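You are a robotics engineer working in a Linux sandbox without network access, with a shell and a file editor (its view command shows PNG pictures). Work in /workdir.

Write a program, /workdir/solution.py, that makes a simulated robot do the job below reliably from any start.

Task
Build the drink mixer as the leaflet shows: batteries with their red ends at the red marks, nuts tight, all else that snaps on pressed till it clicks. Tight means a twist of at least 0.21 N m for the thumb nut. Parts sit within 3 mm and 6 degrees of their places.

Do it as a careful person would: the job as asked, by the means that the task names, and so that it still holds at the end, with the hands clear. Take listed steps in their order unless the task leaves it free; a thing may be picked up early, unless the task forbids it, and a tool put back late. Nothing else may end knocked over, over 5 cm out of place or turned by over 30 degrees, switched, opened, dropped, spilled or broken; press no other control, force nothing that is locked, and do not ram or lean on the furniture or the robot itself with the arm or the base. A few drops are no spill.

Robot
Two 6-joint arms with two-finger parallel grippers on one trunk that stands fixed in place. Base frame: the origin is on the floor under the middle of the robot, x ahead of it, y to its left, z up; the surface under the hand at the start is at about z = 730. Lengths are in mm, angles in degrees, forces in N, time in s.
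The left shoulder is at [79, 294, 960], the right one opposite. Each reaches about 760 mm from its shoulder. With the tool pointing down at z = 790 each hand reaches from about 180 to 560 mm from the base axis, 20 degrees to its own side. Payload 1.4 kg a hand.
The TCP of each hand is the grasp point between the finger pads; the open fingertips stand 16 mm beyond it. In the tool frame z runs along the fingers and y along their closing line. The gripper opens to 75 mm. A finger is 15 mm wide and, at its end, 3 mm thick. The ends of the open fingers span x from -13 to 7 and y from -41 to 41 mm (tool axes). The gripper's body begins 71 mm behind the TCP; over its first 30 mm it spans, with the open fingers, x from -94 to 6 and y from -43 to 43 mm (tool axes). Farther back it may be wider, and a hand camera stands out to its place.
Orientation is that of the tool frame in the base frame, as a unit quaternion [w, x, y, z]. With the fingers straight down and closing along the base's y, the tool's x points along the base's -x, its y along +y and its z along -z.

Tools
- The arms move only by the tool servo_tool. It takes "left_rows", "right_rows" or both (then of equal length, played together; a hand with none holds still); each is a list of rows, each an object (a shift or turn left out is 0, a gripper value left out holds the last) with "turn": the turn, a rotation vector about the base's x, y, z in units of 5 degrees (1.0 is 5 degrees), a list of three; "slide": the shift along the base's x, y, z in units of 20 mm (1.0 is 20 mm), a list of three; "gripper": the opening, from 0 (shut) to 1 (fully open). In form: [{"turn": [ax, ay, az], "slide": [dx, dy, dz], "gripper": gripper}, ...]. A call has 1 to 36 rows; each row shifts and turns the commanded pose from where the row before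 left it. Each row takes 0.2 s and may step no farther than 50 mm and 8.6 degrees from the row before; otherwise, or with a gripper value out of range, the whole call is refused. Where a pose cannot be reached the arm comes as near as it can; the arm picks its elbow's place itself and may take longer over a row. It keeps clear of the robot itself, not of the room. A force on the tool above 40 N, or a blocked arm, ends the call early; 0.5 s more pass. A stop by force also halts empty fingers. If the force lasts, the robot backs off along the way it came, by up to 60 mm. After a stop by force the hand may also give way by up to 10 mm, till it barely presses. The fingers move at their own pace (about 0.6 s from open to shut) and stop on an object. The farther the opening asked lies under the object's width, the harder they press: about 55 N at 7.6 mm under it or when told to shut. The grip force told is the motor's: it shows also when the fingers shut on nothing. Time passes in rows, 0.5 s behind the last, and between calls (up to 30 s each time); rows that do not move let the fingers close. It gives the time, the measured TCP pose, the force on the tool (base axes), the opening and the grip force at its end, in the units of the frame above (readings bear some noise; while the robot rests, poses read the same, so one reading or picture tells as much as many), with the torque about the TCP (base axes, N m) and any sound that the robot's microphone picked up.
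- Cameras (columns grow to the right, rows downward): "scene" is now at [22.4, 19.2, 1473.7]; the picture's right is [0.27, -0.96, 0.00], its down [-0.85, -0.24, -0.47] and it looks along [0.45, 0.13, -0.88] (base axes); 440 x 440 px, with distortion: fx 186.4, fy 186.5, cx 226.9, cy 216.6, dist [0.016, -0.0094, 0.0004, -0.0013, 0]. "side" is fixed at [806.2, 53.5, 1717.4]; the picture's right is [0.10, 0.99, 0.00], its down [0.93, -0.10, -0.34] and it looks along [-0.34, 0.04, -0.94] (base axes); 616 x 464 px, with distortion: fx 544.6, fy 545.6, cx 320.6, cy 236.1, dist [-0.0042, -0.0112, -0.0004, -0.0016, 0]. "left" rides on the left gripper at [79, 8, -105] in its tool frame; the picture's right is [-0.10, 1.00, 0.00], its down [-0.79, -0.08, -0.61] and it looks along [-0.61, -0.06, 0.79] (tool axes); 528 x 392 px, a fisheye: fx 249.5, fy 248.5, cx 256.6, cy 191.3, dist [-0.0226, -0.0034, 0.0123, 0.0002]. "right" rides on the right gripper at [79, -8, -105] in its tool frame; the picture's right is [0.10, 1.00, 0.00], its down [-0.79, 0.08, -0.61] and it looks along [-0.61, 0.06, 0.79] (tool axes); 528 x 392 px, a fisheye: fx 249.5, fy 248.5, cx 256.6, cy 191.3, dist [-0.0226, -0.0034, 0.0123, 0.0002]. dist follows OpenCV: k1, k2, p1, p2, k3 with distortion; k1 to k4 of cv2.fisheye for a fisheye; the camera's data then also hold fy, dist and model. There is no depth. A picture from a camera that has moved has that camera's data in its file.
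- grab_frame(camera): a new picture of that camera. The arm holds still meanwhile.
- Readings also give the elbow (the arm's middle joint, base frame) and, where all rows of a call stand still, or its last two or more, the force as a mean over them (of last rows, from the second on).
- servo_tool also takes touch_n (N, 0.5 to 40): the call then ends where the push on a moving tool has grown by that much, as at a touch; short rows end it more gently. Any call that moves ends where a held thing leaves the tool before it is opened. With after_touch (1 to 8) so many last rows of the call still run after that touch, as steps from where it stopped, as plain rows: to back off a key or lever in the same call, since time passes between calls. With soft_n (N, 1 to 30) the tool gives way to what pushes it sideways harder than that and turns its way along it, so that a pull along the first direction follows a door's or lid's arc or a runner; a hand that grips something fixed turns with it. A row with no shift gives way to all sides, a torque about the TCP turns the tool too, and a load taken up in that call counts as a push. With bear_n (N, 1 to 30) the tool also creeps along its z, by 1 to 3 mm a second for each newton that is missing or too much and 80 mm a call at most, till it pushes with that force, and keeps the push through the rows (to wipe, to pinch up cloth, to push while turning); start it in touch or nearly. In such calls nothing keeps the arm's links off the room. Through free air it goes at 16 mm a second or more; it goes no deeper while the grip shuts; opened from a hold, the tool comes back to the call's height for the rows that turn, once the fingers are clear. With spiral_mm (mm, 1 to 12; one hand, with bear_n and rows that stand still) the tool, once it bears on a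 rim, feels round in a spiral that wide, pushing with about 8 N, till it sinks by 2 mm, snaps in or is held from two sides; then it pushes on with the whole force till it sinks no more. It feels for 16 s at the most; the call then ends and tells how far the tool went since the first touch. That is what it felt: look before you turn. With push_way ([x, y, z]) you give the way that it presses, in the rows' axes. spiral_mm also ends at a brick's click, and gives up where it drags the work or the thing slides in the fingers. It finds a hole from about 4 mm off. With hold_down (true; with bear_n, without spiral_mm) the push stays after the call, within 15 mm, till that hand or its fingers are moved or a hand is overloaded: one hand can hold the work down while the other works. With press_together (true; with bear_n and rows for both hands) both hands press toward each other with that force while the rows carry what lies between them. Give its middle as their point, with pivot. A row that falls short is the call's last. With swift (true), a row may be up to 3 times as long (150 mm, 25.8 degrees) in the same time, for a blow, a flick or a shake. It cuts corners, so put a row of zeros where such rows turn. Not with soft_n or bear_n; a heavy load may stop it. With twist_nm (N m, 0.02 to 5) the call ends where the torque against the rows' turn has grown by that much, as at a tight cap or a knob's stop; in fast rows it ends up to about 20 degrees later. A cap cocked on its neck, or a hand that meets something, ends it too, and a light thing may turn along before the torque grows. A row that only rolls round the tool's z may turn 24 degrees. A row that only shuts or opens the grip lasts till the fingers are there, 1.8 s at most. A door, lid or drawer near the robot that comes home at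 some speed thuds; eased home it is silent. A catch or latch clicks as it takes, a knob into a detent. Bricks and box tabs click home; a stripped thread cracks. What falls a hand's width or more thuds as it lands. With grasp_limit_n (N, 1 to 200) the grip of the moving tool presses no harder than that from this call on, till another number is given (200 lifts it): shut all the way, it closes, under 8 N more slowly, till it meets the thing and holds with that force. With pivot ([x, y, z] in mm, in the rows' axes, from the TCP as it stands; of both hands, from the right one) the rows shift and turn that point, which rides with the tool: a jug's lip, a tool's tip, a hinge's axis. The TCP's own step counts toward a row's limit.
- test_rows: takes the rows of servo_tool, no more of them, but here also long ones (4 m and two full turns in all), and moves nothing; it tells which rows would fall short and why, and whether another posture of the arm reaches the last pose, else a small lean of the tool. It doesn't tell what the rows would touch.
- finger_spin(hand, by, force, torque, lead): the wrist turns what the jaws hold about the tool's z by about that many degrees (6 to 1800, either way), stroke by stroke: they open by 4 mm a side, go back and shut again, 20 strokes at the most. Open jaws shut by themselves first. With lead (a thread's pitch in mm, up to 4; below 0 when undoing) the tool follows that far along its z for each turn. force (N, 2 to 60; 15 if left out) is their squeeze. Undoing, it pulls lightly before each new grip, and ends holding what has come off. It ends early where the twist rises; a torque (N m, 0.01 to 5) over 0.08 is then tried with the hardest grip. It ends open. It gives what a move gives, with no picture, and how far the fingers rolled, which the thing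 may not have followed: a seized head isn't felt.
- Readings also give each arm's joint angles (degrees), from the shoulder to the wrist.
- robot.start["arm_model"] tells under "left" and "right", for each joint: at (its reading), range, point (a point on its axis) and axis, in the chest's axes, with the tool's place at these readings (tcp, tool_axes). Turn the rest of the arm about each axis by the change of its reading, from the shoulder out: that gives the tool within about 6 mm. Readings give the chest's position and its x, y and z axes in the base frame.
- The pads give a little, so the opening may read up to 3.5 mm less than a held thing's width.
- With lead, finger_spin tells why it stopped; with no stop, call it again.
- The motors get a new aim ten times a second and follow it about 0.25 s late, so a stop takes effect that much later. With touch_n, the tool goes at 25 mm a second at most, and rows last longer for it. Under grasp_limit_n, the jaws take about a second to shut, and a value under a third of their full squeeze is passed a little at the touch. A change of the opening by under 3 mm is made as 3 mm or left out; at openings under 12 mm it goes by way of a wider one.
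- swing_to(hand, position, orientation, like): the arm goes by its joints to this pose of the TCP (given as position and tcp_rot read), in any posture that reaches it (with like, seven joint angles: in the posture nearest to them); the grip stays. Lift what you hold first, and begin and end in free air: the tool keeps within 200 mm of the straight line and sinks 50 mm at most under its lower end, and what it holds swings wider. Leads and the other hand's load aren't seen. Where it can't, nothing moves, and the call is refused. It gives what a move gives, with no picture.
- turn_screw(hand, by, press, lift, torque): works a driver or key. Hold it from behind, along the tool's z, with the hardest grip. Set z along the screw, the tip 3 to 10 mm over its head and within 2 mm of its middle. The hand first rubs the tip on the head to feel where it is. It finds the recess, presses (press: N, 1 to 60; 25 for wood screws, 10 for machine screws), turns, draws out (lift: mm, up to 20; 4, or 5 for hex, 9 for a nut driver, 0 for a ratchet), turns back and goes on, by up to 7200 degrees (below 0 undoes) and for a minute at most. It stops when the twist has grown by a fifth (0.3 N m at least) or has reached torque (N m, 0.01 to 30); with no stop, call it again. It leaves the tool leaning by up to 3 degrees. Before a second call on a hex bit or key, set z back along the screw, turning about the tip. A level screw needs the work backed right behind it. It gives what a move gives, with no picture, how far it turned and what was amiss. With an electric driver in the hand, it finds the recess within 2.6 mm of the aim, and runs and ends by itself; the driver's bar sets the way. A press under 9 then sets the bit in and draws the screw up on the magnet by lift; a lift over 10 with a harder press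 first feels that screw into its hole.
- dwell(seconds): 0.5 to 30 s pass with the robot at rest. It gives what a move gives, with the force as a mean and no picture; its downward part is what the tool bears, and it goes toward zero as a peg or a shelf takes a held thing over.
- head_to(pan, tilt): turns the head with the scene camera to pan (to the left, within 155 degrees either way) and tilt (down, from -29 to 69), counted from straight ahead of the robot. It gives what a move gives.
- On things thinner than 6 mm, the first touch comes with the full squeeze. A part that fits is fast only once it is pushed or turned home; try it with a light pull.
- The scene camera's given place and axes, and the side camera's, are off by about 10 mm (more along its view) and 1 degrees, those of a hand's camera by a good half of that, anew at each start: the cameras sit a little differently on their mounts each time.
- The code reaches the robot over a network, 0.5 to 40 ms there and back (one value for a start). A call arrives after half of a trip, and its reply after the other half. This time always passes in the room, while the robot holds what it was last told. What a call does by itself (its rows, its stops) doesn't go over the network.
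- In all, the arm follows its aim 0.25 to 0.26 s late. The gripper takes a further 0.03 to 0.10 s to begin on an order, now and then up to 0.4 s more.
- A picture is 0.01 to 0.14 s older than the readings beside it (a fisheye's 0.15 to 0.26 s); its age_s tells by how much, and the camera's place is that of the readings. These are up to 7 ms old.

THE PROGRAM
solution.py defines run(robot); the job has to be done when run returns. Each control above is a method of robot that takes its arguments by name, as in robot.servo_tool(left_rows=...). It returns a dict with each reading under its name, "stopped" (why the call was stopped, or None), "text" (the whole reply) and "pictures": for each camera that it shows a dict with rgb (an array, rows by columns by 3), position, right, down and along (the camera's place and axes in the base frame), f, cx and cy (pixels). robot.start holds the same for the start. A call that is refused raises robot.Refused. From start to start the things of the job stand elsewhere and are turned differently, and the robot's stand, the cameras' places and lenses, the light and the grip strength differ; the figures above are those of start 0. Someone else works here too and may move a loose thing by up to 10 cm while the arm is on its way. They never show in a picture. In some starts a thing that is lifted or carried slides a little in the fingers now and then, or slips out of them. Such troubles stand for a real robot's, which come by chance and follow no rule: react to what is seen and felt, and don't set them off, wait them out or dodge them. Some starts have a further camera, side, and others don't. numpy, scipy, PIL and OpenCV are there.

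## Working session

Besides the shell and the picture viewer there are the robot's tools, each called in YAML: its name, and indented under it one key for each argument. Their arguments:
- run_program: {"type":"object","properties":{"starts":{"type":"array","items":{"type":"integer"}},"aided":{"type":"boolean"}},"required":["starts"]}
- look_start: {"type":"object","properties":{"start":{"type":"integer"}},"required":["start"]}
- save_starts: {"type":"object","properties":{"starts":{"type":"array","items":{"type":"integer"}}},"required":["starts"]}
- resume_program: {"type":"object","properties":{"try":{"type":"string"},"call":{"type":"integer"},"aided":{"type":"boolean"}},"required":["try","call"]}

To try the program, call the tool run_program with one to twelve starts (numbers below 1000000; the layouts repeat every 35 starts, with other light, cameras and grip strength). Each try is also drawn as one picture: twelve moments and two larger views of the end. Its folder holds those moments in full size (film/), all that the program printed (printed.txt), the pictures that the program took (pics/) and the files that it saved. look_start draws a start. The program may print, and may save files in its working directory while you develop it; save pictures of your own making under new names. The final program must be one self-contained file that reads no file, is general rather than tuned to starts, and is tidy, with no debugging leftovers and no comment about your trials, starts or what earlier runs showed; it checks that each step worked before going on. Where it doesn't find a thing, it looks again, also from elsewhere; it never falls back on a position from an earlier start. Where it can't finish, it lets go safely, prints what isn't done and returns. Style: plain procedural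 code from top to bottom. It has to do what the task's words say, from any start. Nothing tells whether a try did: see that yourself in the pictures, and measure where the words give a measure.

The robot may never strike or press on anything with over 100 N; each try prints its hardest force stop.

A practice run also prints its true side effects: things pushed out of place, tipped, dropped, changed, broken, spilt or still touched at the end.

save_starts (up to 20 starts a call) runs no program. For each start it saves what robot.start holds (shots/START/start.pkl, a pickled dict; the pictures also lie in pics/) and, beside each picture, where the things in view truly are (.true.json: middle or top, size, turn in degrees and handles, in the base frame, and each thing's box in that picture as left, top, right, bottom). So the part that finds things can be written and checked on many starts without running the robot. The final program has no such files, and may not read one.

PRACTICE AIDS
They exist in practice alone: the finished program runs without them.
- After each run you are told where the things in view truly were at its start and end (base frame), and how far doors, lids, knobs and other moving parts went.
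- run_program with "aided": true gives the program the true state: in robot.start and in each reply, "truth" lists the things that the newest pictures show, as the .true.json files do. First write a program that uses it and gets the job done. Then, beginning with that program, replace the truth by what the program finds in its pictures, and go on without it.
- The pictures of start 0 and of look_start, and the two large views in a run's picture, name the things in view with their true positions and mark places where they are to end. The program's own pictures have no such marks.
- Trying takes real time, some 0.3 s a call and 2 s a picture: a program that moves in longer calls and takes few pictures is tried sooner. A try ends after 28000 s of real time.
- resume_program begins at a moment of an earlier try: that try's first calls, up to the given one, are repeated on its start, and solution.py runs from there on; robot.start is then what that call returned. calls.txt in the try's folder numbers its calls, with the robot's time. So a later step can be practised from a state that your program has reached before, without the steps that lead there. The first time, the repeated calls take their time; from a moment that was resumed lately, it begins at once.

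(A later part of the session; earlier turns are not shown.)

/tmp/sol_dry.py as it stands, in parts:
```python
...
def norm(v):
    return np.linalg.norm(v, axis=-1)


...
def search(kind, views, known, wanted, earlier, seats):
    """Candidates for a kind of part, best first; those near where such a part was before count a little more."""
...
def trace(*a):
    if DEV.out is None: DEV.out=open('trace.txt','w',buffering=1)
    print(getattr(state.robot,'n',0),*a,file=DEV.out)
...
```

run_program:
  starts: [250,252,253,255,256,259,260,266,273]

```text
start 250: the program ran to its end; ended at 2368 s after 1744 calls; force stops 0; side effects: none; picture: runs/040_start250/film.png
truly, at the start (base frame, mm): mixer base middle [595.0, 35.0, 815.0], turned -96.0 degrees; drip dish middle [760.0, 266.0, 736.0], turned -73.0 degrees; steel beaker middle [657.0, 223.0, 775.0], turned -90.0 degrees; motor bridge middle [488.0, -157.0, 736.0], turned -11.0 degrees; post sleeve middle [525.0, -297.0, 795.0], turned -90.0 degrees; buffer ring middle [695.0, -226.0, 734.0], turned 27.0 degrees; post sleeve middle [575.0, -297.0, 795.0], turned -90.0 degrees; buffer ring middle [429.0, -10.0, 734.0], turned -103.0 degrees; whisk middle [519.0, -230.0, 786.0], turned -65.0 degrees; mixer battery middle [386.0, -23.0, 737.0], turned -93.0 degrees; mixer battery middle [391.0, 189.0, 737.0], turned 100.0 degrees; mixer battery middle [462.0, 55.0, 737.0], turned 57.0 degrees; mixer battery middle [449.0, 148.0, 737.0], turned 30.0 degrees; thumb nut middle [347.0, -191.0, 737.0], turned -168.0 degrees; thumb nut middle [580.0, -238.0, 737.0], turned 87.0 degrees; battery cover middle [545.0, 301.0, 740.0], turned -98.0 degrees
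truly, at the end (base frame, mm): mixer base middle [462.0, -49.0, 815.0], turned -96.0 degrees; drip dish middle [458.0, -99.0, 760.0], turned -107.0 degrees; steel beaker middle [458.0, -99.0, 804.0], turned -65.0 degrees; motor bridge middle [457.0, -99.0, 874.0], turned 84.0 degrees; post sleeve middle [451.0, -153.0, 811.0], turned -65.0 degrees; buffer ring middle [463.0, -45.0, 884.0], turned 17.0 degrees; post sleeve middle [463.0, -45.0, 811.0], turned 12.0 degrees; buffer ring middle [452.0, -152.0, 884.0], turned -4.0 degrees; whisk middle [457.0, -99.0, 836.0], turned -86.0 degrees; mixer battery middle [429.0, 41.0, 761.0], turned -96.0 degrees; mixer battery middle [456.0, 38.0, 761.0], turned -96.0 degrees; mixer battery middle [512.0, 32.0, 761.0], turned -96.0 degrees; mixer battery middle [484.0, 35.0, 761.0], turned -96.0 degrees; thumb nut middle [451.0, -153.0, 896.0], turned 179.0 degrees; thumb nut middle [462.0, -45.0, 896.0], turned -120.0 degrees; battery cover middle [470.0, 36.0, 778.0], turned -96.0 degrees
The mixer is built.

start 252: the program ran to its end; ended at 2023 s after 1295 calls; force stops 0; side effects: none; picture: runs/040_start252/film.png
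truly, at the start (base frame, mm): mixer base middle [485.0, 46.0, 815.0], turned 88.0 degrees; drip dish middle [539.0, 397.0, 736.0], turned -102.0 degrees; steel beaker middle [653.0, 425.0, 775.0], turned 27.0 degrees; motor bridge middle [299.0, -29.0, 736.0], turned -160.0 degrees; post sleeve middle [425.0, -197.0, 795.0], turned -90.0 degrees; buffer ring middle [370.0, 156.0, 734.0], turned -78.0 degrees; post sleeve middle [475.0, -197.0, 795.0], turned -90.0 degrees; buffer ring middle [601.0, 154.0, 734.0], turned 79.0 degrees; whisk middle [472.0, -147.0, 786.0], turned 83.0 degrees; mixer battery middle [517.0, 215.0, 737.0], turned 21.0 degrees; mixer battery middle [351.0, 211.0, 737.0], turned -85.0 degrees; mixer battery middle [557.0, 305.0, 737.0], turned -152.0 degrees; mixer battery middle [285.0, 186.0, 737.0], turned 23.0 degrees; thumb nut middle [284.0, -206.0, 737.0], turned 65.0 degrees; thumb nut middle [414.0, -150.0, 737.0], turned -138.0 degrees; battery cover middle [417.0, 435.0, 740.0], turned 99.0 degrees
truly, at the end (base frame, mm): mixer base middle [430.0, 19.0, 815.0], turned 62.0 degrees; drip dish middle [452.0, 62.0, 760.0], turned -145.0 degrees; steel beaker middle [452.0, 64.0, 804.0], turned -30.0 degrees; motor bridge middle [261.0, 72.0, 736.0], turned -135.0 degrees; post sleeve middle [428.0, 15.0, 811.0], turned -28.0 degrees; buffer ring middle [370.0, 156.0, 734.0], turned -78.0 degrees; post sleeve middle [478.0, 111.0, 811.0], turned -61.0 degrees; buffer ring middle [601.0, 154.0, 734.0], turned 79.0 degrees; whisk middle [472.0, -147.0, 786.0], turned 83.0 degrees; mixer battery middle [377.0, -51.0, 761.0], turned 62.0 degrees; mixer battery middle [353.0, -38.0, 761.0], turned 62.0 degrees; mixer battery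 middle [427.0, -77.0, 761.0], turned 62.0 degrees; mixer battery middle [402.0, -64.0, 762.0], turned 62.0 degrees; thumb nut middle [284.0, -206.0, 737.0], turned 65.0 degrees; thumb nut middle [414.0, -150.0, 737.0], turned -138.0 degrees; battery cover middle [390.0, -57.0, 778.0], turned 63.0 degrees
Trouble: the battery is not where it was
Trouble: the base is not where it was
Trouble: no sleeve is to be seen
Trouble: no sleeve is to be seen
Trouble: no sleeve is to be seen
Trouble: no sleeve is to be seen
Trouble: no sleeve is to be seen
Trouble: no sleeve is to be seen
Trouble: no sleeve is to be seen
Trouble: no sleeve is to be seen
stopped for a look

start 253: the program ran to its end; ended at 2417 s after 1766 calls; force stops 0; side effects: mx whisk is still touched; picture: runs/040_start253/film.png
truly, at the start (base frame, mm): mixer base middle [506.0, 96.0, 815.0], turned -100.0 degrees; drip dish middle [562.0, 420.0, 736.0], turned -73.0 degrees; steel beaker middle [604.0, 301.0, 775.0], turned 164.0 degrees; motor bridge middle [228.0, 2.0, 736.0], turned -39.0 degrees; post sleeve middle [425.0, -197.0, 795.0], turned -90.0 degrees; buffer ring middle [275.0, -151.0, 734.0], turned 141.0 degrees; post sleeve middle [475.0, -197.0, 795.0], turned -90.0 degrees; buffer ring middle [345.0, 40.0, 734.0], turned -151.0 degrees; whisk middle [373.0, 123.0, 786.0], turned 167.0 degrees; mixer battery middle [264.0, 182.0, 737.0], turned 27.0 degrees; mixer battery middle [419.0, 318.0, 741.0], turned 90.0 degrees; mixer battery middle [712.0, 439.0, 737.0], turned -132.0 degrees; mixer battery middle [361.0, 218.0, 737.0], turned 88.0 degrees; thumb nut middle [362.0, -224.0, 737.0], turned -103.0 degrees; thumb nut middle [429.0, -84.0,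 737.0], turned -134.0 degrees; battery cover middle [388.0, 432.0, 740.0], turned -105.0 degrees
truly, at the end (base frame, mm): mixer base middle [358.0, 73.0, 815.0], turned -127.0 degrees; drip dish middle [328.0, 34.0, 760.0], turned -155.0 degrees; steel beaker middle [327.0, 36.0, 804.0], turned 66.0 degrees; motor bridge middle [329.0, 32.0, 874.0], turned -127.0 degrees; post sleeve middle [361.0, 76.0, 811.0], turned -141.0 degrees; buffer ring middle [361.0, 75.0, 884.0], turned -136.0 degrees; post sleeve middle [297.0, -10.0, 811.0], turned -156.0 degrees; buffer ring middle [297.0, -11.0, 884.0], turned 128.0 degrees; whisk middle [327.0, 18.0, 884.0], turned 107.0 degrees; mixer battery middle [421.0, 133.0, 761.0], turned -127.0 degrees; mixer battery middle [398.0, 150.0, 761.0], turned -127.0 degrees; mixer battery middle [443.0, 117.0, 761.0], turned -126.0 degrees; mixer battery middle [376.0, 167.0, 761.0], turned -127.0 degrees; thumb nut middle [296.0, -11.0, 896.0], turned -60.0 degrees; thumb nut middle [361.0, 76.0, 896.0], turned -93.0 degrees; battery cover middle [410.0, 142.0, 778.0], turned -127.0 degrees
Trouble: the base is not where it was
Trouble: no clear way
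Trouble: stopped on the way
Trouble: stopped on the way
Trouble: stopped on the way
Trouble: stopped on the way
Trouble: stopped on the way
Trouble: stopped on the way
Trouble: stopped on the way
Trouble: stopped on the way
stopped for a look

start 255: the program ran to its end; ended at 2209 s after 1688 calls; force stops 0; side effects: none; picture: runs/040_start255/film.png
truly, at the start (base frame, mm): mixer base middle [556.0, 62.0, 815.0], turned -81.0 degrees; drip dish middle [709.0, 364.0, 736.0], turned 153.0 degrees; steel beaker middle [342.0, 358.0, 775.0], turned -161.0 degrees; motor bridge middle [372.0, -229.0, 736.0], turned -176.0 degrees; post sleeve middle [475.0, -247.0, 795.0], turned -90.0 degrees; buffer ring middle [372.0, 0.0, 734.0], turned 170.0 degrees; post sleeve middle [525.0, -247.0, 795.0], turned -90.0 degrees; buffer ring middle [598.0, -154.0, 734.0], turned -79.0 degrees; whisk middle [691.0, -247.0, 786.0], turned -144.0 degrees; mixer battery middle [488.0, 398.0, 737.0], turned -55.0 degrees; mixer battery middle [326.0, 76.0, 737.0], turned -77.0 degrees; mixer battery middle [424.0, -28.0, 737.0], turned -122.0 degrees; mixer battery middle [533.0, 268.0, 741.0], turned -90.0 degrees; thumb nut middle [325.0, -101.0, 737.0], turned 54.0 degrees; thumb nut middle [446.0, -127.0, 737.0], turned -5.0 degrees; battery cover middle [310.0, 225.0, 740.0], turned 95.0 degrees
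truly, at the end (base frame, mm): mixer base middle [481.0, 41.0, 815.0], turned -93.0 degrees; drip dish middle [478.0, -9.0, 760.0], turned 90.0 degrees; steel beaker middle [476.0, -9.0, 804.0], turned 75.0 degrees; motor bridge middle [478.0, -8.0, 874.0], turned -93.0 degrees; post sleeve middle [475.0, -62.0, 811.0], turned -17.0 degrees; buffer ring middle [481.0, 45.0, 884.0], turned 93.0 degrees; post sleeve middle [481.0, 44.0, 811.0], turned -18.0 degrees; buffer ring middle [475.0, -62.0, 884.0], turned -67.0 degrees; whisk middle [478.0, -9.0, 836.0], turned -57.0 degrees; mixer battery middle [471.0, 127.0, 761.0], turned -94.0 degrees; mixer battery middle [499.0, 126.0, 761.0], turned -94.0 degrees; mixer battery middle [444.0, 129.0, 761.0], turned -93.0 degrees; thumb nut middle [475.0, -63.0, 896.0], turned 105.0 degrees; thumb nut middle [481.0, 45.0, 896.0], turned -2.0 degrees; battery cover middle [485.0, 127.0, 778.0], turned 87.0 degrees; speed knob middle [432.0, 70.0, 763.0], turned 87.0 degrees
The mixer is built.

start 256: the program ran to its end; ended at 2129 s after 1539 calls; force stops 0; side effects: none; picture: runs/040_start256/film.png
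truly, at the start (base frame, mm): mixer base middle [520.0, 15.0, 815.0], turned -85.0 degrees; drip dish middle [653.0, 334.0, 736.0], turned 0.0 degrees; steel beaker middle [576.0, 209.0, 775.0], turned -120.0 degrees; motor bridge middle [310.0, -168.0, 736.0], turned -91.0 degrees; post sleeve middle [425.0, -297.0, 795.0], turned -90.0 degrees; buffer ring middle [516.0, -166.0, 734.0], turned 99.0 degrees; post sleeve middle [475.0, -297.0, 795.0], turned -90.0 degrees; buffer ring middle [402.0, -155.0, 734.0], turned 34.0 degrees; whisk middle [636.0, -329.0, 786.0], turned -143.0 degrees; mixer battery middle [295.0, 115.0, 737.0], turned 123.0 degrees; mixer battery middle [269.0, 186.0, 737.0], turned -3.0 degrees; mixer battery middle [293.0, -53.0, 737.0], turned 16.0 degrees; mixer battery middle [578.0, 302.0, 737.0], turned -118.0 degrees; thumb nut middle [400.0, -102.0, 737.0], turned 157.0 degrees; thumb nut middle [404.0, -204.0, 737.0], turned -144.0 degrees; battery cover middle [403.0, 303.0, 740.0], turned -80.0 degrees
truly, at the end (base frame, mm): mixer base middle [466.0, 40.0, 815.0], turned -84.0 degrees; drip dish middle [471.0, -10.0, 760.0], turned -37.0 degrees; steel beaker middle [472.0, -10.0, 804.0], turned 140.0 degrees; motor bridge middle [472.0, -9.0, 874.0], turned -84.0 degrees; post sleeve middle [478.0, -63.0, 811.0], turned 50.0 degrees; buffer ring middle [466.0, 44.0, 884.0], turned 121.0 degrees; post sleeve middle [466.0, 44.0, 811.0], turned -54.0 degrees; buffer ring middle [478.0, -64.0, 884.0], turned 37.0 degrees; whisk middle [472.0, -9.0, 836.0], turned -78.0 degrees; mixer battery middle [499.0, 130.0, 761.0], turned -83.0 degrees; mixer battery middle [415.0, 121.0, 761.0], turned -83.0 degrees; mixer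 battery middle [471.0, 127.0, 761.0], turned -84.0 degrees; mixer battery middle [443.0, 124.0, 761.0], turned -84.0 degrees; thumb nut middle [478.0, -64.0, 896.0], turned -9.0 degrees; thumb nut middle [466.0, 44.0, 896.0], turned -40.0 degrees; battery cover middle [457.0, 125.0, 778.0], turned -84.0 degrees
The mixer is built.

start 259: the program ran to its end; ended at 6445 s after 5241 calls; force stops 0; side effects: mx motor is still touched; picture: runs/040_start259/film.png
truly, at the start (base frame, mm): mixer base middle [531.0, -69.0, 815.0], turned -92.0 degrees; drip dish middle [650.0, 227.0, 736.0], turned -142.0 degrees; steel beaker middle [560.0, 122.0, 775.0], turned -78.0 degrees; motor bridge middle [263.0, -424.0, 736.0], turned -90.0 degrees; post sleeve middle [425.0, -397.0, 795.0], turned -90.0 degrees; buffer ring middle [249.0, 185.0, 734.0], turned -160.0 degrees; post sleeve middle [475.0, -397.0, 795.0], turned -90.0 degrees; buffer ring middle [366.0, -10.0, 734.0], turned -149.0 degrees; whisk middle [402.0, -198.0, 786.0], turned 165.0 degrees; mixer battery middle [287.0, 3.0, 737.0], turned -126.0 degrees; mixer battery middle [272.0, 121.0, 737.0], turned 60.0 degrees; mixer battery middle [357.0, 50.0, 737.0], turned 32.0 degrees; mixer battery middle [561.0, 208.0, 737.0], turned -123.0 degrees; thumb nut middle [393.0, -343.0, 737.0], turned 17.0 degrees; thumb nut middle [493.0, -333.0, 737.0], turned -89.0 degrees; battery cover middle [422.0, 213.0, 740.0], turned -81.0 degrees
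truly, at the end (base frame, mm): mixer base middle [478.0, -89.0, 815.0], turned -66.0 degrees; drip dish middle [499.0, -135.0, 760.0], turned -165.0 degrees; steel beaker middle [499.0, -134.0, 804.0], turned -158.0 degrees; motor bridge middle [499.0, -134.0, 874.0], turned -66.0 degrees; post sleeve middle [477.0, -85.0, 811.0], turned 39.0 degrees; buffer ring middle [476.0, -85.0, 884.0], turned 103.0 degrees; post sleeve middle [521.0, -184.0, 811.0], turned 25.0 degrees; buffer ring middle [521.0, -184.0, 884.0], turned 159.0 degrees; whisk middle [500.0, -134.0, 836.0], turned 87.0 degrees; mixer battery middle [405.0, -27.0, 761.0], turned -66.0 degrees; mixer battery middle [456.0, -4.0, 761.0], turned -66.0 degrees; mixer battery middle [431.0, -16.0, 761.0], turned -66.0 degrees; mixer battery middle [482.0, 7.0, 761.0], turned -66.0 degrees; thumb nut middle [520.0, -184.0, 896.0], turned 37.0 degrees; thumb nut middle [477.0, -85.0, 896.0], turned -71.0 degrees; battery cover middle [443.0, -10.0, 778.0], turned -66.0 degrees
Trouble: the motor slipped out of the fingers
Trouble: the motor does not go in
Trouble: the motor does not go in
Trouble: the motor does not go in
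Trouble: the motor does not go in
Trouble: the motor does not go in
Trouble: the motor does not go in
Trouble: the motor does not go in
Trouble: the motor does not go in
Trouble: the motor does not go in
stopped for a look

start 260: the program ran to its end; ended at 2210 s after 1578 calls; force stops 0; side effects: none; picture: runs/040_start260/film.png
truly, at the start (base frame, mm): mixer base middle [457.0, 71.0, 815.0], turned -91.0 degrees; drip dish middle [742.0, 353.0, 736.0], turned 134.0 degrees; steel beaker middle [546.0, 378.0, 775.0], turned -90.0 degrees; motor bridge middle [243.0, 56.0, 736.0], turned -146.0 degrees; post sleeve middle [425.0, -247.0, 795.0], turned -90.0 degrees; buffer ring middle [533.0, -123.0, 734.0], turned 102.0 degrees; post sleeve middle [475.0, -247.0, 795.0], turned -90.0 degrees; buffer ring middle [358.0, -186.0, 734.0], turned 29.0 degrees; whisk middle [678.0, -221.0, 786.0], turned 86.0 degrees; mixer battery middle [300.0, 397.0, 737.0], turned 66.0 degrees; mixer battery middle [550.0, 307.0, 737.0], turned 179.0 degrees; mixer battery middle [264.0, 303.0, 737.0], turned 8.0 degrees; mixer battery middle [307.0, 219.0, 737.0], turned 5.0 degrees; thumb nut middle [240.0, -261.0, 737.0], turned 68.0 degrees; thumb nut middle [382.0, -121.0, 737.0], turned 140.0 degrees; battery cover middle [436.0, 340.0, 740.0], turned -95.0 degrees
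truly, at the end (base frame, mm): mixer base middle [458.0, 71.0, 815.0], turned -91.0 degrees; drip dish middle [458.0, 21.0, 760.0], turned 92.0 degrees; steel beaker middle [457.0, 21.0, 804.0], turned 101.0 degrees; motor bridge middle [457.0, 21.0, 874.0], turned -91.0 degrees; post sleeve middle [456.0, -32.0, 811.0], turned -16.0 degrees; buffer ring middle [458.0, 75.0, 884.0], turned 133.0 degrees; post sleeve middle [458.0, 75.0, 811.0], turned -46.0 degrees; buffer ring middle [456.0, -32.0, 884.0], turned 41.0 degrees; whisk middle [458.0, 21.0, 836.0], turned 159.0 degrees; mixer battery middle [473.0, 157.0, 761.0], turned -92.0 degrees; mixer battery middle [445.0, 157.0, 761.0], turned -91.0 degrees; mixer battery middle [417.0, 158.0, 761.0], turned -91.0 degrees; mixer battery middle [501.0, 156.0, 761.0], turned -91.0 degrees; thumb nut middle [456.0, -33.0, 896.0], turned -45.0 degrees; thumb nut middle [458.0, 75.0, 896.0], turned 132.0 degrees; battery cover middle [459.0, 157.0, 778.0], turned -91.0 degrees
Trouble: the battery is not where it was
The mixer is built.

start 266: the program ran to its end; ended at 2315 s after 1727 calls; force stops 0; side effects: none; picture: runs/040_start266/film.png
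truly, at the start (base frame, mm): mixer base middle [490.0, 28.0, 815.0], turned -90.0 degrees; drip dish middle [538.0, 304.0, 736.0], turned -89.0 degrees; steel beaker middle [567.0, 209.0, 775.0], turned -83.0 degrees; motor bridge middle [555.0, -198.0, 736.0], turned -113.0 degrees; post sleeve middle [425.0, -297.0, 795.0], turned -90.0 degrees; buffer ring middle [282.0, 152.0, 734.0], turned 155.0 degrees; post sleeve middle [475.0, -297.0, 795.0], turned -90.0 degrees; buffer ring middle [430.0, -186.0, 734.0], turned 33.0 degrees; whisk middle [347.0, -326.0, 786.0], turned -73.0 degrees; mixer battery middle [344.0, -103.0, 737.0], turned -143.0 degrees; mixer battery middle [310.0, 92.0, 737.0], turned 91.0 degrees; mixer battery middle [346.0, 357.0, 737.0], turned 7.0 degrees; mixer battery middle [280.0, 219.0, 737.0], turned -55.0 degrees; thumb nut middle [183.0, -124.0, 737.0], turned -125.0 degrees; thumb nut middle [403.0, -135.0, 737.0], turned 12.0 degrees; battery cover middle [429.0, 288.0, 740.0], turned -92.0 degrees
truly, at the end (base frame, mm): mixer base middle [490.0, 28.0, 815.0], turned -90.0 degrees; drip dish middle [491.0, -21.0, 760.0], turned -58.0 degrees; steel beaker middle [489.0, -22.0, 804.0], turned 171.0 degrees; motor bridge middle [491.0, -23.0, 874.0], turned -90.0 degrees; post sleeve middle [491.0, -76.0, 811.0], turned 15.0 degrees; buffer ring middle [491.0, -77.0, 884.0], turned 171.0 degrees; post sleeve middle [490.0, 31.0, 811.0], turned 1.0 degrees; buffer ring middle [491.0, 31.0, 884.0], turned 78.0 degrees; whisk middle [491.0, -23.0, 836.0], turned -73.0 degrees; mixer battery middle [504.0, 114.0, 761.0], turned -90.0 degrees; mixer battery middle [448.0, 114.0, 761.0], turned -90.0 degrees; mixer battery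 middle [532.0, 114.0, 761.0], turned -90.0 degrees; mixer battery middle [476.0, 114.0, 761.0], turned -90.0 degrees; thumb nut middle [490.0, 32.0, 896.0], turned -103.0 degrees; thumb nut middle [490.0, -76.0, 896.0], turned -26.0 degrees; battery cover middle [490.0, 114.0, 778.0], turned -90.0 degrees
Trouble: the battery is not where it was
The mixer is built.

start 273: the program ran to its end; ended at 3021 s after 1991 calls; force stops 0; side effects: none; picture: runs/040_start273/film.png
truly, at the start (base frame, mm): mixer base middle [540.0, 28.0, 815.0], turned -90.0 degrees; drip dish middle [594.0, 324.0, 736.0], turned -179.0 degrees; steel beaker middle [638.0, 233.0, 775.0], turned 91.0 degrees; motor bridge middle [471.0, -151.0, 736.0], turned 1.0 degrees; post sleeve middle [475.0, -297.0, 795.0], turned -90.0 degrees; buffer ring middle [669.0, -134.0, 734.0], turned -20.0 degrees; post sleeve middle [525.0, -297.0, 795.0], turned -90.0 degrees; buffer ring middle [664.0, 144.0, 734.0], turned -67.0 degrees; whisk middle [645.0, -53.0, 743.0], turned -167.0 degrees; mixer battery middle [312.0, 302.0, 737.0], turned 95.0 degrees; mixer battery middle [426.0, 36.0, 737.0], turned 87.0 degrees; mixer battery middle [406.0, -86.0, 737.0], turned 32.0 degrees; mixer battery middle [395.0, 278.0, 737.0], turned 174.0 degrees; thumb nut middle [357.0, -171.0, 737.0], turned -2.0 degrees; thumb nut middle [558.0, -238.0, 737.0], turned -115.0 degrees; battery cover middle [283.0, 90.0, 740.0], turned -93.0 degrees
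truly, at the end (base frame, mm): mixer base middle [435.0, 26.0, 815.0], turned -89.0 degrees; drip dish middle [434.0, -24.0, 760.0], turned 174.0 degrees; steel beaker middle [435.0, -24.0, 804.0], turned 90.0 degrees; motor bridge middle [436.0, -25.0, 874.0], turned 92.0 degrees; post sleeve middle [438.0, -78.0, 811.0], turned -95.0 degrees; buffer ring middle [438.0, -79.0, 884.0], turned -96.0 degrees; post sleeve middle [435.0, 29.0, 811.0], turned -30.0 degrees; buffer ring middle [434.0, 29.0, 884.0], turned -157.0 degrees; whisk middle [645.0, -53.0, 743.0], turned -167.0 degrees; mixer battery middle [418.0, 111.0, 761.0], turned -89.0 degrees; mixer battery middle [446.0, 112.0, 761.0], turned -88.0 degrees; mixer battery middle [390.0, 111.0, 761.0], turned -89.0 degrees; mixer battery middle [474.0, 113.0, 761.0], turned -89.0 degrees; thumb nut middle [437.0, -78.0, 896.0], turned 113.0 degrees; thumb nut middle [434.0, 30.0, 896.0], turned 45.0 degrees; battery cover middle [432.0, 112.0, 778.0], turned -88.0 degrees
Trouble: the battery is not where it was
Trouble: the whisk cannot be reached
Trouble: the whisk cannot be reached
Trouble: the whisk cannot be reached
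Trouble: the whisk cannot be reached
Trouble: the whisk cannot be reached
Trouble: the whisk cannot be reached
Trouble: the whisk cannot be reached
Trouble: the whisk cannot be reached
Trouble: the whisk cannot be reached
stopped for a look
```

```bash
cd /workdir && cat dev/t.sh; grep -n "TROUBLE\|JOB\|MOVE\|found sleeve\|SITS sl" runs/040_start252/trace.txt | cut -c1-170 | sed -n 12,40p
```

```text
#!/bin/bash
# t.sh RUN first last
awk -v a=$2 -v b=$3 '$1>=a && $1<=b' /workdir/runs/$1/trace.txt | grep -v found | cut -c1-${4:-140}
144:475 JOB knob [516.9 208. ] [-26. -50.] ('left', 4) tilt 0 345 165 merit 43
163:534 JOB cover [417.3 434.6] [-86.   0.] ('left', 5) tilt 10 180 180 merit 57
184:594 JOB dish [539.6 396.9] [50.  0.] ('left', 17) tilt 48 60 315 merit 43
201:646 JOB beaker [653.  425.3] [50.  0.] ('left', 15) tilt 75 30 270 merit 36
224:713 JOB sleeve [ 429.5 -196.7] [-4.  0.] ('right', 18) tilt 28 330 330 merit 45
238:764   SITS sleeve [ 0.1 -0.6 -0.1] [-0.1 -0.3  0. ] m 0.61 0.60 c -0.24
240:764 JOB sleeve [ 479.7 -196.5] [104.   0.] ('right', 21) tilt 48 30 345 merit 40
264:874 TROUBLE the base is not where it was @ fit_next mount finish sits_at refit_base
270:931 found sleeve 0.14@426,7,763 0.11@436,38,762
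280:931 TROUBLE no sleeve is to be seen @ fit_next
286:983 found sleeve 0.10@425,51,762 0.08@426,11,762
296:983 TROUBLE no sleeve is to be seen @ fit_next
302:1035 found sleeve 0.20@458,39,737 0.13@427,48,762
312:1035 TROUBLE no sleeve is to be seen @ fit_next
318:1087 found sleeve 0.19@459,38,737 0.06@450,119,763
328:1087 TROUBLE no sleeve is to be seen @ fit_next
334:1139 found sleeve 0.12@458,37,737 0.10@427,50,762
344:1139 TROUBLE no sleeve is to be seen @ fit_next
350:1191 found sleeve 0.06@168,653,738 0.06@438,24,762
360:1191 TROUBLE no sleeve is to be seen @ fit_next
366:1243 found sleeve 0.23@462,40,737 0.05@438,25,763
376:1243 TROUBLE no sleeve is to be seen @ fit_next
382:1295 found sleeve 0.11@427,50,762 0.08@426,10,761
392:1295 TROUBLE no sleeve is to be seen @ fit_next
```

```bash
cd /workdir && grep "TROUBLE\|JOB\|MOVE\|SHIEL\|RAKE\|BASE\|TIGHTEN" runs/040_start253/trace.txt | cut -c1-170 | head -40
```

```text
54 BASE [504.6  89.1] -101 strain 56 cost 57 False
54 JOB battery [361.4 213.7] [-86. -42.] ('left', 17) tilt 22 0 0 merit 41
99 MOVE battery [263.7 178.9] to [300. 105.] ('left', 3) tilt 10 ease 38
133 JOB battery [298.6 107.1] [-86.  14.] ('left', 6) tilt 22 0 0 merit 43
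177 MOVE battery [420.8 312.3] to [300. 280.] ('left', 38) tilt 0 ease 37
213 JOB battery [302.  279.7] [-86. -14.] ('left', 6) tilt 22 0 0 merit 44
283 MOVE beaker [605.3 292.3] to [265. 105.] ('left', 7) tilt 28 ease 39
323 MOVE battery [714.6 427.7] to [335. -70.] ('left', 21) tilt 52 ease 18
358 JOB battery [337.4 -72.5] [-86.  42.] ('left', 15) tilt 0 0 0 merit 37
406 JOB knob [318.8 191.5] [-26. -50.] ('left', 4) tilt 0 75 180 merit 45
449 JOB cover [391.8 426.7] [-86.   0.] ('left', 5) tilt 10 180 0 merit 57
512 JOB dish [565.3 412.3] [50.  0.] ('left', 17) tilt 48 90 135 merit 42
570 JOB beaker [265.9 105.3] [50.  0.] ('left', 6) tilt 20 315 0 merit 52
622 JOB sleeve [ 468.7 -203.9] [104.   0.] ('right', 19) tilt 35 90 150 merit 43
705 JOB sleeve [ 418.8 -202.9] [-4.  0.] ('left', 6) tilt 42 315 30 merit 41
786 JOB bridge [224.4  -1.3] [50.  0.] ('right', 8) tilt 35 0 180 merit 48
944 JOB ring [ 269.2 -154.9] [-4.  0.] ('left', 6) tilt 20 225 75 merit 42
997 JOB ring [342.2  35.3] [104.   0.] ('left', 7) tilt 28 0 45 merit 41
1067 JOB nut [423.8 -90.4] [-4.  0.] ('left', 6) tilt 20 270 105 merit 51
1121 TIGHTEN left 28 135 15
1350 JOB nut [ 355.1 -228.7] [104.   0.] ('right', 6) tilt 20 300 135 merit 51
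1416 TIGHTEN right 35 195 75
1609 JOB whisk [371.5 117.4] [50.  0.] ('left', 11) tilt 52 45 90 merit 41
1720 JOB whisk [500.8  38.3] [50.  0.] ('left', 9) tilt 42 30 105 merit 38
1744 TROUBLE the base is not where it was @ fit_next mount <genexpr> insert refit_base
1751 TROUBLE no clear way @ free_the_hands set_down travel
1752 TROUBLE stopped on the way @ free_the_hands set_down travel
1754 TROUBLE stopped on the way @ free_the_hands set_down travel
1756 TROUBLE stopped on the way @ free_the_hands set_down travel
1758 TROUBLE stopped on the way @ free_the_hands set_down travel
1760 TROUBLE stopped on the way @ free_the_hands set_down travel
1762 TROUBLE stopped on the way @ free_the_hands set_down travel
1764 TROUBLE stopped on the way @ free_the_hands set_down travel
1766 TROUBLE stopped on the way @ free_the_hands set_down travel
```

```bash
cd /workdir && dev/t.sh 040_start252 713 931 150; echo; dev/t.sh 040_start253 1609 1756 170
```

```text
713   base [0.1 0.1 0. ] [ 0.  -0.1 -0.1] m 0.61
713   SITS beaker [-0.4  0.9 -0.4] [0.  0.1 0. ] m 0.63 0.62 c 0.00
713 CK 866s cpu 153s
713 JOB sleeve [ 429.5 -196.7] [-4.  0.] ('right', 18) tilt 28 330 330 merit 45
718   fit sleeve [ 1.7  0.2 -0.1] [-0.1 -0.1 -0. ] m 0.56 c 0.67 v 1
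722   fit sleeve [-0.2 -0.6 -0.4] [-0.   0.1 -0.2] m 0.61 c 0.58 v 2
725   fit sleeve [0.3 0.7 0.5] [-0.1 -0.1  0. ] m 0.59 c 0.52 v 3
726   shut sleeve [-0.8  0.2 -1.3] [-0.1 -0.4 -0. ] w 16.7
727   in hand [-0.2  0.5  0.1] [0.2 0.4 0. ] m 0.57
730   in hand [-0.1 -0.1  0.1] [-0.1  0.1  0. ] m 0.61 0.51 0.45 0.34
733   in hand [ 0.  -0.1 -0.1] [-0.1 -0.   0. ] m 0.58 0.45 0.39 0.35
733   base [-0.4 -0.1 -2.2] [-0.4 -0.5  0.2] m 0.58
736   in hand [-0.2 -0.1  0. ] [-0.1  0.1  0. ] m 0.57 0.46 0.34 0.35
736   base [ 1.4  0.3 -0.6] [-0.1  0.   0.1] m 0.57
745   touch (0, 0) -9.3 [ -0.7  -0.8 136.7] [0.3 0.1 0. ] F[1.8 1.3 0.7]
759   down 0.0 [ 1.4 -1.3  0.1] [-0.2 -0.1 -0. ] F[-0.9 -1.6  3.5]
764   base [ 0.6  1.3 -0. ] [0.1 0.1 0. ] m 0.60
764   SITS sleeve [ 0.1 -0.6 -0.1] [-0.1 -0.3  0. ] m 0.61 0.60 c -0.24
764 CK 922s cpu 162s
764 JOB sleeve [ 479.7 -196.5] [104.   0.] ('right', 21) tilt 48 30 345 merit 40
770   fit sleeve [1.  1.  0.2] [0.1 0.  0.1] m 0.70 c 0.91 v 1
773   fit sleeve [-0.3 -0.5  0.4] [-0. -0. -0.] m 0.58 c 0.81 v 2
776   fit sleeve [ 0.1  0.2 -0.1] [0.1 0.1 0.1] m 0.75 c 0.76 v 3
777   shut sleeve [ 0.5 -0.6  0.2] [0.1 0.4 0.3] w 16.7
778   in hand [ 1.1 -0.1 -0.4] [-0.1 -0.4  0. ] m 0.76
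780   in hand [ 0.2 -0.1  0. ] [-0.  -0.1 -0. ] m 0.83 0.47 0.38 0.37
784   in hand [ 0.1  0.  -0.1] [-0.  -0.1  0. ] m 0.86 0.51 0.42 0.41
784   base [-1.5 -1.8 -0.6] [ 0.1 -0.1  0.4] m 0.65
791   in hand [0.1 0.  0. ] [ 0. -0. -0.] m 0.83 0.47 0.41 0.39
791   base [-1.4 -0.8  3. ] [ 0.3  0.  -0. ] m 0.68
803   touch (0, 0) -6.6 [  2.3  -1.4 139.5] [-0.3 -0.6 -0.2] F[2.1 1.9 0.6]
805   down 123.1 [  2.7  -1.3 123.2] [-0.2 -0.6  0.2] F[-2.3  0.3 -0.6]
806   pushed [-2.  -1.5 98.5] [0.  1.1 0.1] F[2.8 2.6 1.9]
815   in hand [ 2.  -0.1  0.2] [-0.  -1.2 -0. ] m 0.81 0.43 0.41 0.41
815   base [-0.6 -0.7 -0.3] [-0.  -0.   0.2] m 0.69
818   in hand [-0.1  0.  -0. ] [ 0.   0.1 -0. ] m 0.81 0.53 0.40 0.40
818   base [ 0.2 -0.1  0. ] [-0.   0.  -0.2] m 0.83
827   touch (0, 0) -1.1 [  2.  -1. 145.] [-0.1 -0.7  0. ] F[1.8 2.4 1.3]
842   touch (-2.3, 0) -1.2 [ -0.7  -0.3 144.9] [-0.3 -0.6 -0.1] F[-1.  -1.   0.1]
852   touch (2.3, 0) -6.4 [  3.8  -1.2 139.6] [ 0.  -0.2  0.1] F[2.  2.9 0.5]
858   down 62.6 [ 4.9 -1.5 62.6] [-0.1 -0.7 -0.1] F[-1.6 -1.2  1.6]
859   pushed [-3.  -0.3 34.6] [ 0.4  1.6 -0.2] F[4.4 4.2 1.5]
874   base [ 0.  -2.8  0.2] [-1.1  0.  -0.2] m 0.24
874 TROUBLE the base is not where it was @ fit_next mount finish sits_at refit_base
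931 CK 1143s cpu 191s
931 TROUBLE no sleeve is to be seen @ fit_next

1609 CK 1852s cpu 165s
1609 JOB whisk [371.5 117.4] [50.  0.] ('left', 11) tilt 52 45 90 merit 41
1616   fit whisk [-2.4 -0.7  0.7] [ 0.1  0.1 -0.1] m 0.44 c 0.30 v 1
1620   fit whisk [-0.5 -0.3  0.3] [ 0.1  0.  -0.1] m 0.42 c 0.34 v 2
1623   fit whisk [ 0.1  0.  -0.4] [-0.1  0.1  0. ] m 0.48 c 0.23 v 3
1624   shut whisk [0.2 0.2 0.1] [ 0.   0.4 -0.5] w 28.2
1625   in hand [ 0.2 -0.5  0.4] [-0.2  0.1  0. ] m 0.43
1627   in hand [ 0.5 -0.2  0.3] [-0.1 -0.3 -0. ] m 0.48 0.31 0.33 0.25
1631   in hand [-0.1 -0.1  0. ] [-0.1  0.   0. ] m 0.47 0.41 0.39 0.33
1631   base [ 1.  -0.7  1.1] [-0.1  0.1  0.1] m 0.60
1638   in hand [-0.2  0.  -0. ] [-0.   0.1  0. ] m 0.48 0.36 0.33 0.35
1638   base [ 0.9 -1.2  1.3] [-0.1  0.1 -0.2] m 0.61
1652   touch (0, 0) -2.2 [ 1.2  0.8 97.9] [ 0.4 -0.1  0.1] F[-0.8  0.4  3.4]
1666   touch (-2.3, 0) -7.8 [ 2.  -1.3 92.3] [ 0.4 -0.1 -0.1] F[0.7 0.4 0.7]
1702   touch (0, 0) -0.7 [-0.   1.   8.9] [ 0.5  0.2 -0.1] F[-4.3  0.9  6.3]
1714   touch (-2.3, 0) -8.7 [-0.1 -1.7  0.8] [ 0.1 -0.1  0.2] F[0.3 0.6 0. ]
1716   down -0.0 [-0.3 -0.7  0. ] [0.4 0.  0.1] F[-1.2  1.7  2.5]
1720   base [-2.1  2.4 -0.2] [ 0.4  0.3 -0. ] m 0.58
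1720   SITS whisk [0.4 6.3 0. ] [-0.6  0.1  0. ] m 0.26 0.42 c -0.20
1720 CK 1929s cpu 170s
1720 JOB whisk [500.8  38.3] [50.  0.] ('left', 9) tilt 42 30 105 merit 38
1725   fit whisk [-6.7  2.4 -0.1] [ 0.  0. -0.] m 0.55 c 0.38 v 1
1734   shut whisk [ 0.8  0.4 -0.5] [-0.2  0.  -0. ] w 28.3
1735   in hand [-0.   0.5  0.2] [-0.1  0.4 -0. ] m 0.15
1737   in hand [4.8 1.2 1. ] [ 0.5 -2.6 -0. ] m 0.48 0.35 0.37 0.27
1744   in hand [3.8 0.1 0.1] [ 0.1 -2.1 -0. ] m 0.35 0.25 0.27 0.29
1744   base [-4.6  3.7  1.4] [ 0.2 -0.5 -2.3] m 0.18
1744 TROUBLE the base is not where it was @ fit_next mount <genexpr> insert refit_base
1751    ! left hand out of reach, approached as far as the arm can: row 2 (row 2: the arm would meet the robot's body; short by 25.0 mm and 6.0 degrees)
1751 TROUBLE no clear way @ free_the_hands set_down travel
1752    ! left hand out of reach, approached as far as the arm can: row 1 (row 1: the arm would meet the robot's body; short by 12.0 mm and 3.0 degrees) | stopped in row 
1752 TROUBLE stopped on the way @ free_the_hands set_down travel
1754    ! stopped in row 4 (left hand): the arm was blocked; the commanded pose is now the measured one
1754 TROUBLE stopped on the way @ free_the_hands set_down travel
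1756    ! stopped in row 4 (left hand): the arm was blocked; the commanded pose is now the measured one
1756 TROUBLE stopped on the way @ free_the_hands set_down travel
```

View /workdir/runs/040_start253/film.png

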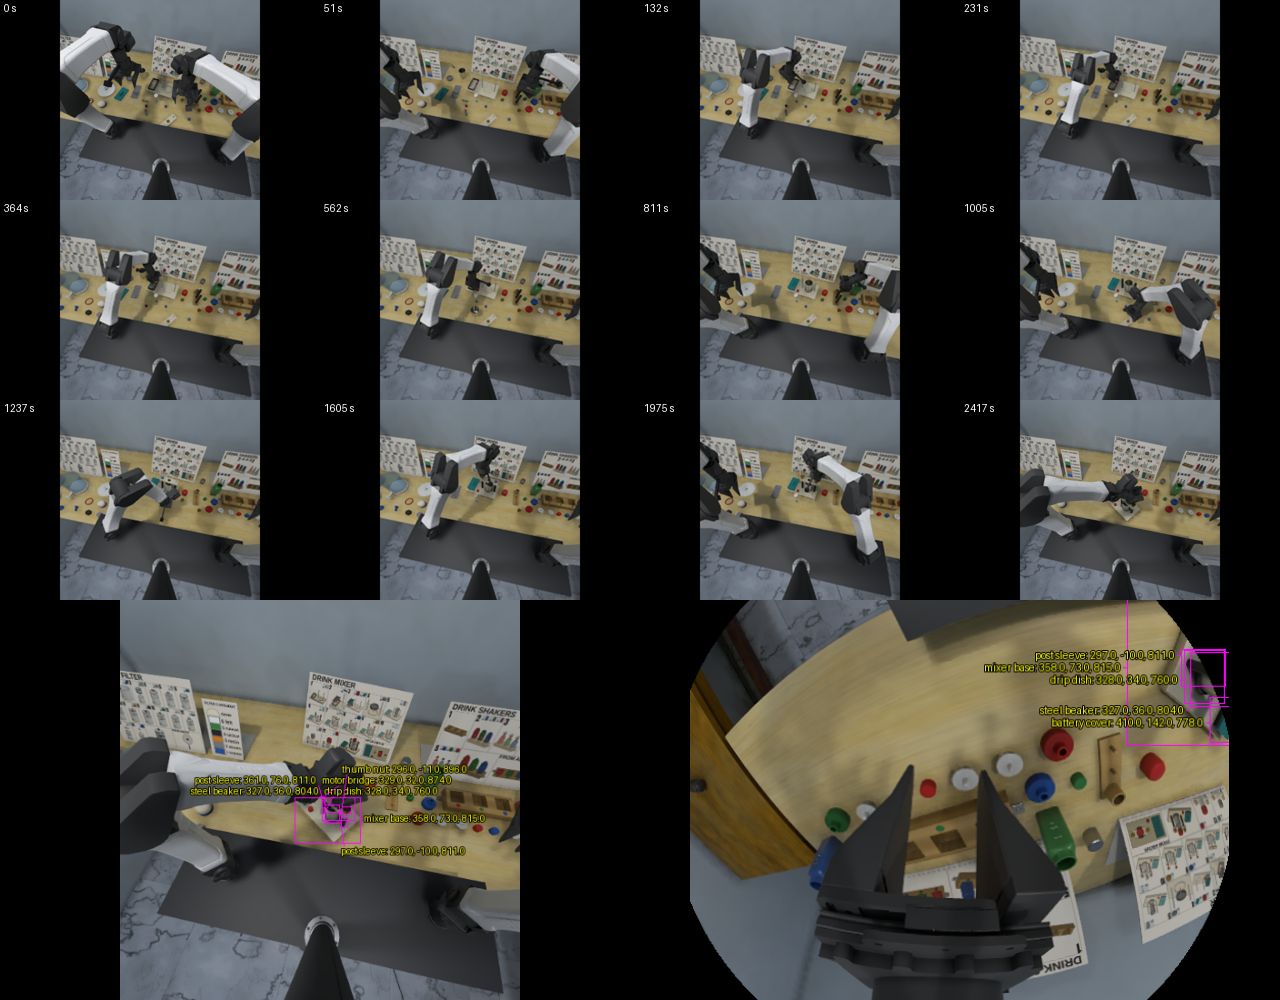

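```bash
cd /workdir && cat dev/pk.py | head -30; python3 - <<'E'
import glob,re,numpy as np
n=0
for f in sorted(glob.glob('/workdir/runs/0[34]*/trace.txt')):
    if f<'/workdir/runs/033': continue
    L=open(f).read().split('\n')
    for i,l in enumerate(L):
        m=re.search(r'SITS (\w+) \[(.*?)\] \[(.*?)\] m (.*) c',l)
        if m:
            s=np.array(m[2].split(),float); ms=list(map(float,m[4].split())); n+=1
            if np.linalg.norm(s)>=3.5 or max(ms)<0.2: print(f.split('/')[3],l[:100])
print(n)
E
```

```text
# usage: pk.py RUNPREFIX half size ncol start:call ... : one look each
exec(open('/workdir/dev/lk.py').read().split("if __name__")[0])
a=sys.argv; ims=[]
for x in a[5:]:
    s,n=x.split(':'); run='%s_start%s'%(a[1],s); load_state(run)
    for l in looks(run,int(n),int(n)):
        im=tile(*l,int(a[2]),int(a[3])); cv2.putText(im,'s'+s,(60,14),0,.5,(255,255,0),1); ims.append(im)
save('a.png',grid(ims,int(a[4])))
035_start80 651   SITS beaker [ 5.  -1.7  1.4] [-0.2 -2.   0.1] m 0.51 0.54 c 0.82
035_start80 744   SITS beaker [-3.6 -0.1  2.1] [ 0.4 -0.2 -0. ] m 0.63 0.62 c 0.83
035_start81 611   SITS beaker [ 6.2 -1.2  0.4] [-0.5 -1.5  0.1] m 0.41 0.56 c 0.86
035_start82 892   SITS beaker [-2.9  1.5  1.5] [-0.   0.1 -0. ] m 0.55 0.64 c 0.48
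035_start85 548   SITS beaker [ 5.  -0.9  1.5] [-0.  -0.9 -0. ] m 0.67 0.64 c 0.95
038_start179 939   SITS beaker [-1.1 -3.2  1.6] [-0.1  0.7  0. ] m 0.59 0.58 c 0.11
038_start187 1076   SITS beaker [ 4.  -1.2 -0.5] [ 0.2 -0.8 -0. ] m 0.66 0.66 c 0.86
039_start229 1618   SITS whisk [-0.1 -6.5  0.1] [ 0.2 -0.  -0. ] m 0.27 0.37 c -0.20
039_start232 668   SITS beaker [ 4.8 -0.7  0.8] [-0.1 -1.2 -0. ] m 0.54 0.55 c 0.67
040_start253 1720   SITS whisk [0.4 6.3 0. ] [-0.6  0.1  0. ] m 0.26 0.42 c -0.20
585
```

```bash
cd /workdir && grep "TROUBLE\|JOB\|MOVE\|SHIEL\|RAKE\|BASE\|TIGHTEN" runs/040_start259/trace.txt | cut -c1-150 | sed -n 22,34p; grep "TROUBLE\|JOB\|MOVE\|SHIEL\|RAKE\|BASE\|TIGHTEN\|found whisk" runs/040_start273/trace.txt | cut -c1-150 | head -36
```

```text
1337 JOB nut [ 500.1 -330.7] [-4.  0.] ('right', 7) tilt 28 285 30 merit 50
1390 TIGHTEN right 20 165 15
1612 JOB whisk [ 407.  -196.6] [50.  0.] ('right', 7) tilt 28 105 105 merit 42
1677 JOB motor [ 511.8 -258.3] [50.  0.] ('right', 3) tilt 10 315 330 merit 51
1699 TROUBLE the motor slipped out of the fingers @ fit_next mount <genexpr> insert travel servo
1754 JOB motor [ 508.7 -344.1] [50.  0.] ('right', 6) tilt 20 90 45 merit 56
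2095 TROUBLE the motor does not go in @ fit_next mount
2166 JOB motor [262.5 -36.9] [50.  0.] ('right', 7) tilt 28 345 30 merit 55
2490 TROUBLE the motor does not go in @ fit_next mount
2562 JOB motor [262.6 -37.3] [50.  0.] ('right', 2) tilt 20 195 330 merit 53
2861 TROUBLE the motor does not go in @ fit_next mount
2934 JOB motor [263.7 -37.9] [50.  0.] ('right', 6) tilt 20 90 45 merit 49
3238 TROUBLE the motor does not go in @ fit_next mount
54 found whisk 0.44@655,-124,739 0.18@587,64,740
54 BASE [540.5  14.4] -92 strain 119 cost 106 (array([420.5,  14.4]), -91)
54 MOVE cover [285.3  82.4] to [265. 105.] ('left', 3) tilt 10 ease 41
85 MOVE cap [327.3 -53.5] to [265. -35.] ('left', 4) tilt 0 ease 42
121 MOVE battery [403.4 -95.9] to [ 265. -140.] ('left', 14) tilt 10 ease 38
125 TROUBLE the battery is not where it was @ place_base move_away relocate pick grasp refit
178 found whisk 0.51@655,-124,739
178 BASE [540.6  14.5] -92 strain 119 cost 76 (array([420.6,  14.5]), -91)
178 MOVE battery [308.1 -72.3] to [ 265. -140.] ('right', 15) tilt 0 ease 39
212 MOVE battery [427.5  25.9] to [335. 210.] ('left', 39) tilt 10 ease 37
248 MOVE knob [434.4 126.5] to [265. 245.] ('left', 3) tilt 10 ease 38
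310 JOB battery [334.5 210.9] [-86.  14.] ('left', 6) tilt 22 0 0 merit 44
362 JOB battery [320.5 295. ] [-86. -14.] ('left', 6) tilt 22 0 0 merit 44
412 JOB battery [ 271.7 -138. ] [-86. -42.] ('right', 17) tilt 22 0 0 merit 41
475 JOB battery [401.6 268.5] [-86.  42.] ('left', 15) tilt 0 0 0 merit 39
530 JOB knob [264.4 241. ] [-26. -50.] ('left', 3) tilt 10 0 315 merit 53
578 JOB cover [261.4 106.6] [-86.   0.] ('left', 4) tilt 0 0 0 merit 58
634 JOB dish [602.2 309.6] [50.  0.] ('left', 7) tilt 48 330 45 merit 43
690 JOB beaker [643.9 217.2] [50.  0.] ('left', 14) tilt 69 0 90 merit 38
755 JOB sleeve [ 468.  -309.2] [104.   0.] ('right', 18) tilt 28 0 90 merit 45
812 JOB sleeve [ 518.4 -310.7] [-4.  0.] ('right', 19) tilt 35 0 150 merit 43
912 JOB bridge [ 466.5 -162.7] [50.  0.] ('right', 17) tilt 10 0 180 merit 46
974 JOB ring [667.1 126.6] [-4.  0.] ('left', 9) tilt 42 345 345 merit 37
1048 JOB ring [ 665.3 -150.9] [104.   0.] ('right', 8) tilt 35 30 45 merit 35
1099 JOB nut [ 351.7 -179.6] [104.   0.] ('right', 4) tilt 0 0 225 merit 53
1173 TIGHTEN right 0 195 15
1290 JOB nut [ 551.3 -251.6] [-4.  0.] ('right', 3) tilt 10 105 15 merit 52
1418 TIGHTEN left 20 135 -15
1574 TROUBLE the whisk cannot be reached @ fit_next move_away
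1627 found whisk 0.46@655,-124,739
1627 TROUBLE the whisk cannot be reached @ fit_next move_away
1679 found whisk 0.48@656,-124,739
1679 TROUBLE the whisk cannot be reached @ fit_next move_away
1731 found whisk 0.49@655,-124,739
1731 TROUBLE the whisk cannot be reached @ fit_next move_away
1783 found whisk 0.49@655,-124,739
```

```bash
cd /workdir && dev/t.sh 040_start259 1677 1860 130 | head -36; ls runs/040_start259/looks | awk -F. '$1>1677 && $1<1800' | tr '\n' ' '
```

```text
1677   base [-1.2 -0.1 -0.6] [-0.1  0.3  0.2] m 0.58
1677   SITS whisk [-0.3  0.4  0.2] [ 0.1  0.1 -0. ] m 0.59 0.59 c -0.09
1677 CK 1989s cpu 184s
1677 JOB motor [ 511.8 -258.3] [50.  0.] ('right', 3) tilt 10 315 330 merit 51
1683   fit motor [-1.4  0.6 -0.1] [0. 0. 0.] m 0.41 c 0.97 v 1
1689   fit motor [ 1.7 -0.7  0.3] [ 0. -0.  0.] m 0.44 c 0.69 v 2
1693   fit motor [0.3 0.1 0.4] [ 0. -0.  0.] m 0.41 c 0.35 v 3
1694   shut motor [ 0.5  0.3 -1. ] [ 0.2 -0.  -0.1] w 38.8
1695   in hand [-2.5  0.  -0. ] [-0.   0.3  0. ] m 0.38
1697   in hand [-0.1 -0.2  0.3] [-0.3  0.1  0. ] m 0.59 0.52 0.39 0.19
1699    ! heard: thud | stopped in row 8 (right hand): the held thing left the tool; the commanded pose is now the measured one
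1699 TROUBLE the motor slipped out of the fingers @ fit_next mount <genexpr> insert travel servo
1754 CK 2064s cpu 202s
1754 JOB motor [ 508.7 -344.1] [50.  0.] ('right', 6) tilt 20 90 45 merit 56
1758   fit motor [0.3 0.2 0.2] [0. 0. 0.] m 0.62 c 0.70 v 1
1765   fit motor [-0.1 -0.1  0.4] [0.1 0.  0. ] m 0.59 c 0.09 v 2
1768   fit motor [ 0.1 -0.2  0.2] [0. 0. 0.] m 0.62 c 0.12 v 3
1769   shut motor [-0.1 -0.6 -0.9] [ 0.2 -0.2 -0.1] w 39.1
1770   in hand [ 0.6 -0.4  0.1] [-0.4  0.2  0. ] m 0.48
1772   in hand [ 0.5 -0.   0.3] [-0.1 -0.7  0. ] m 0.65 0.36 0.25 0.16
1776   in hand [-0. -0. -0.] [-0.   0.1  0. ] m 0.49 0.28 0.21 0.24
1776   base [ 1.3 -1.  -0.1] [-0.3  0.1 -0.2] m 0.56
1782   in hand [-0.1  0.1 -0.2] [0.  0.3 0. ] m 0.53 0.42 0.22 0.20
1782   base [0.2 0.6 0.1] [-0.1 -0.   0. ] m 0.55
1792   touch (0, 0) 2.8 [-0.   0.5 14.9] [ 0.6 -0.2  0.4] F[1.9 0.7 4.1]
1801   touch (-2.3, 0) 2.9 [-2.  -1.6 14.9] [ 0.8  0.  -0.1] F[1.2 0.8 3.9]
1811   touch (2.3, 0) 2.6 [ 2.   2.6 14.7] [ 0.6 -0.  -0.1] F[-1.7 -0.5  2.4]
1821   touch (-1.2, 2) 3.2 [-2.7  0.3 15.2] [ 0.3 -0.   0. ] F[ 0.  -0.5  1.4]
1830   touch (-1.2, -2) 2.8 [ 0.8 -2.  14.8] [ 0.5  0.1 -0.1] F[0.2 0.7 3.5]
1841   touch (1.2, 2) 3.0 [-0.5  2.5 15.1] [ 0.6 -0.2 -0.1] F[-1.6  0.5  1.8]
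1851   touch (1.2, -2) 3.0 [ 2.3 -0.6 15. ] [0.6 0.1 0. ] F[-6.1 -1.7 -2.1]
1860   touch (0, 0) 3.0 [ 0.3  1.  15. ] [ 0.8 -0.1  0. ] F[-1.1 -1.4  2.8]
1683.pkl 1689.pkl 1693.pkl 1695.pkl 1697.pkl 1758.pkl 1765.pkl 1768.pkl 1770.pkl 1772.pkl 1776.pkl 1782.pkl 
```

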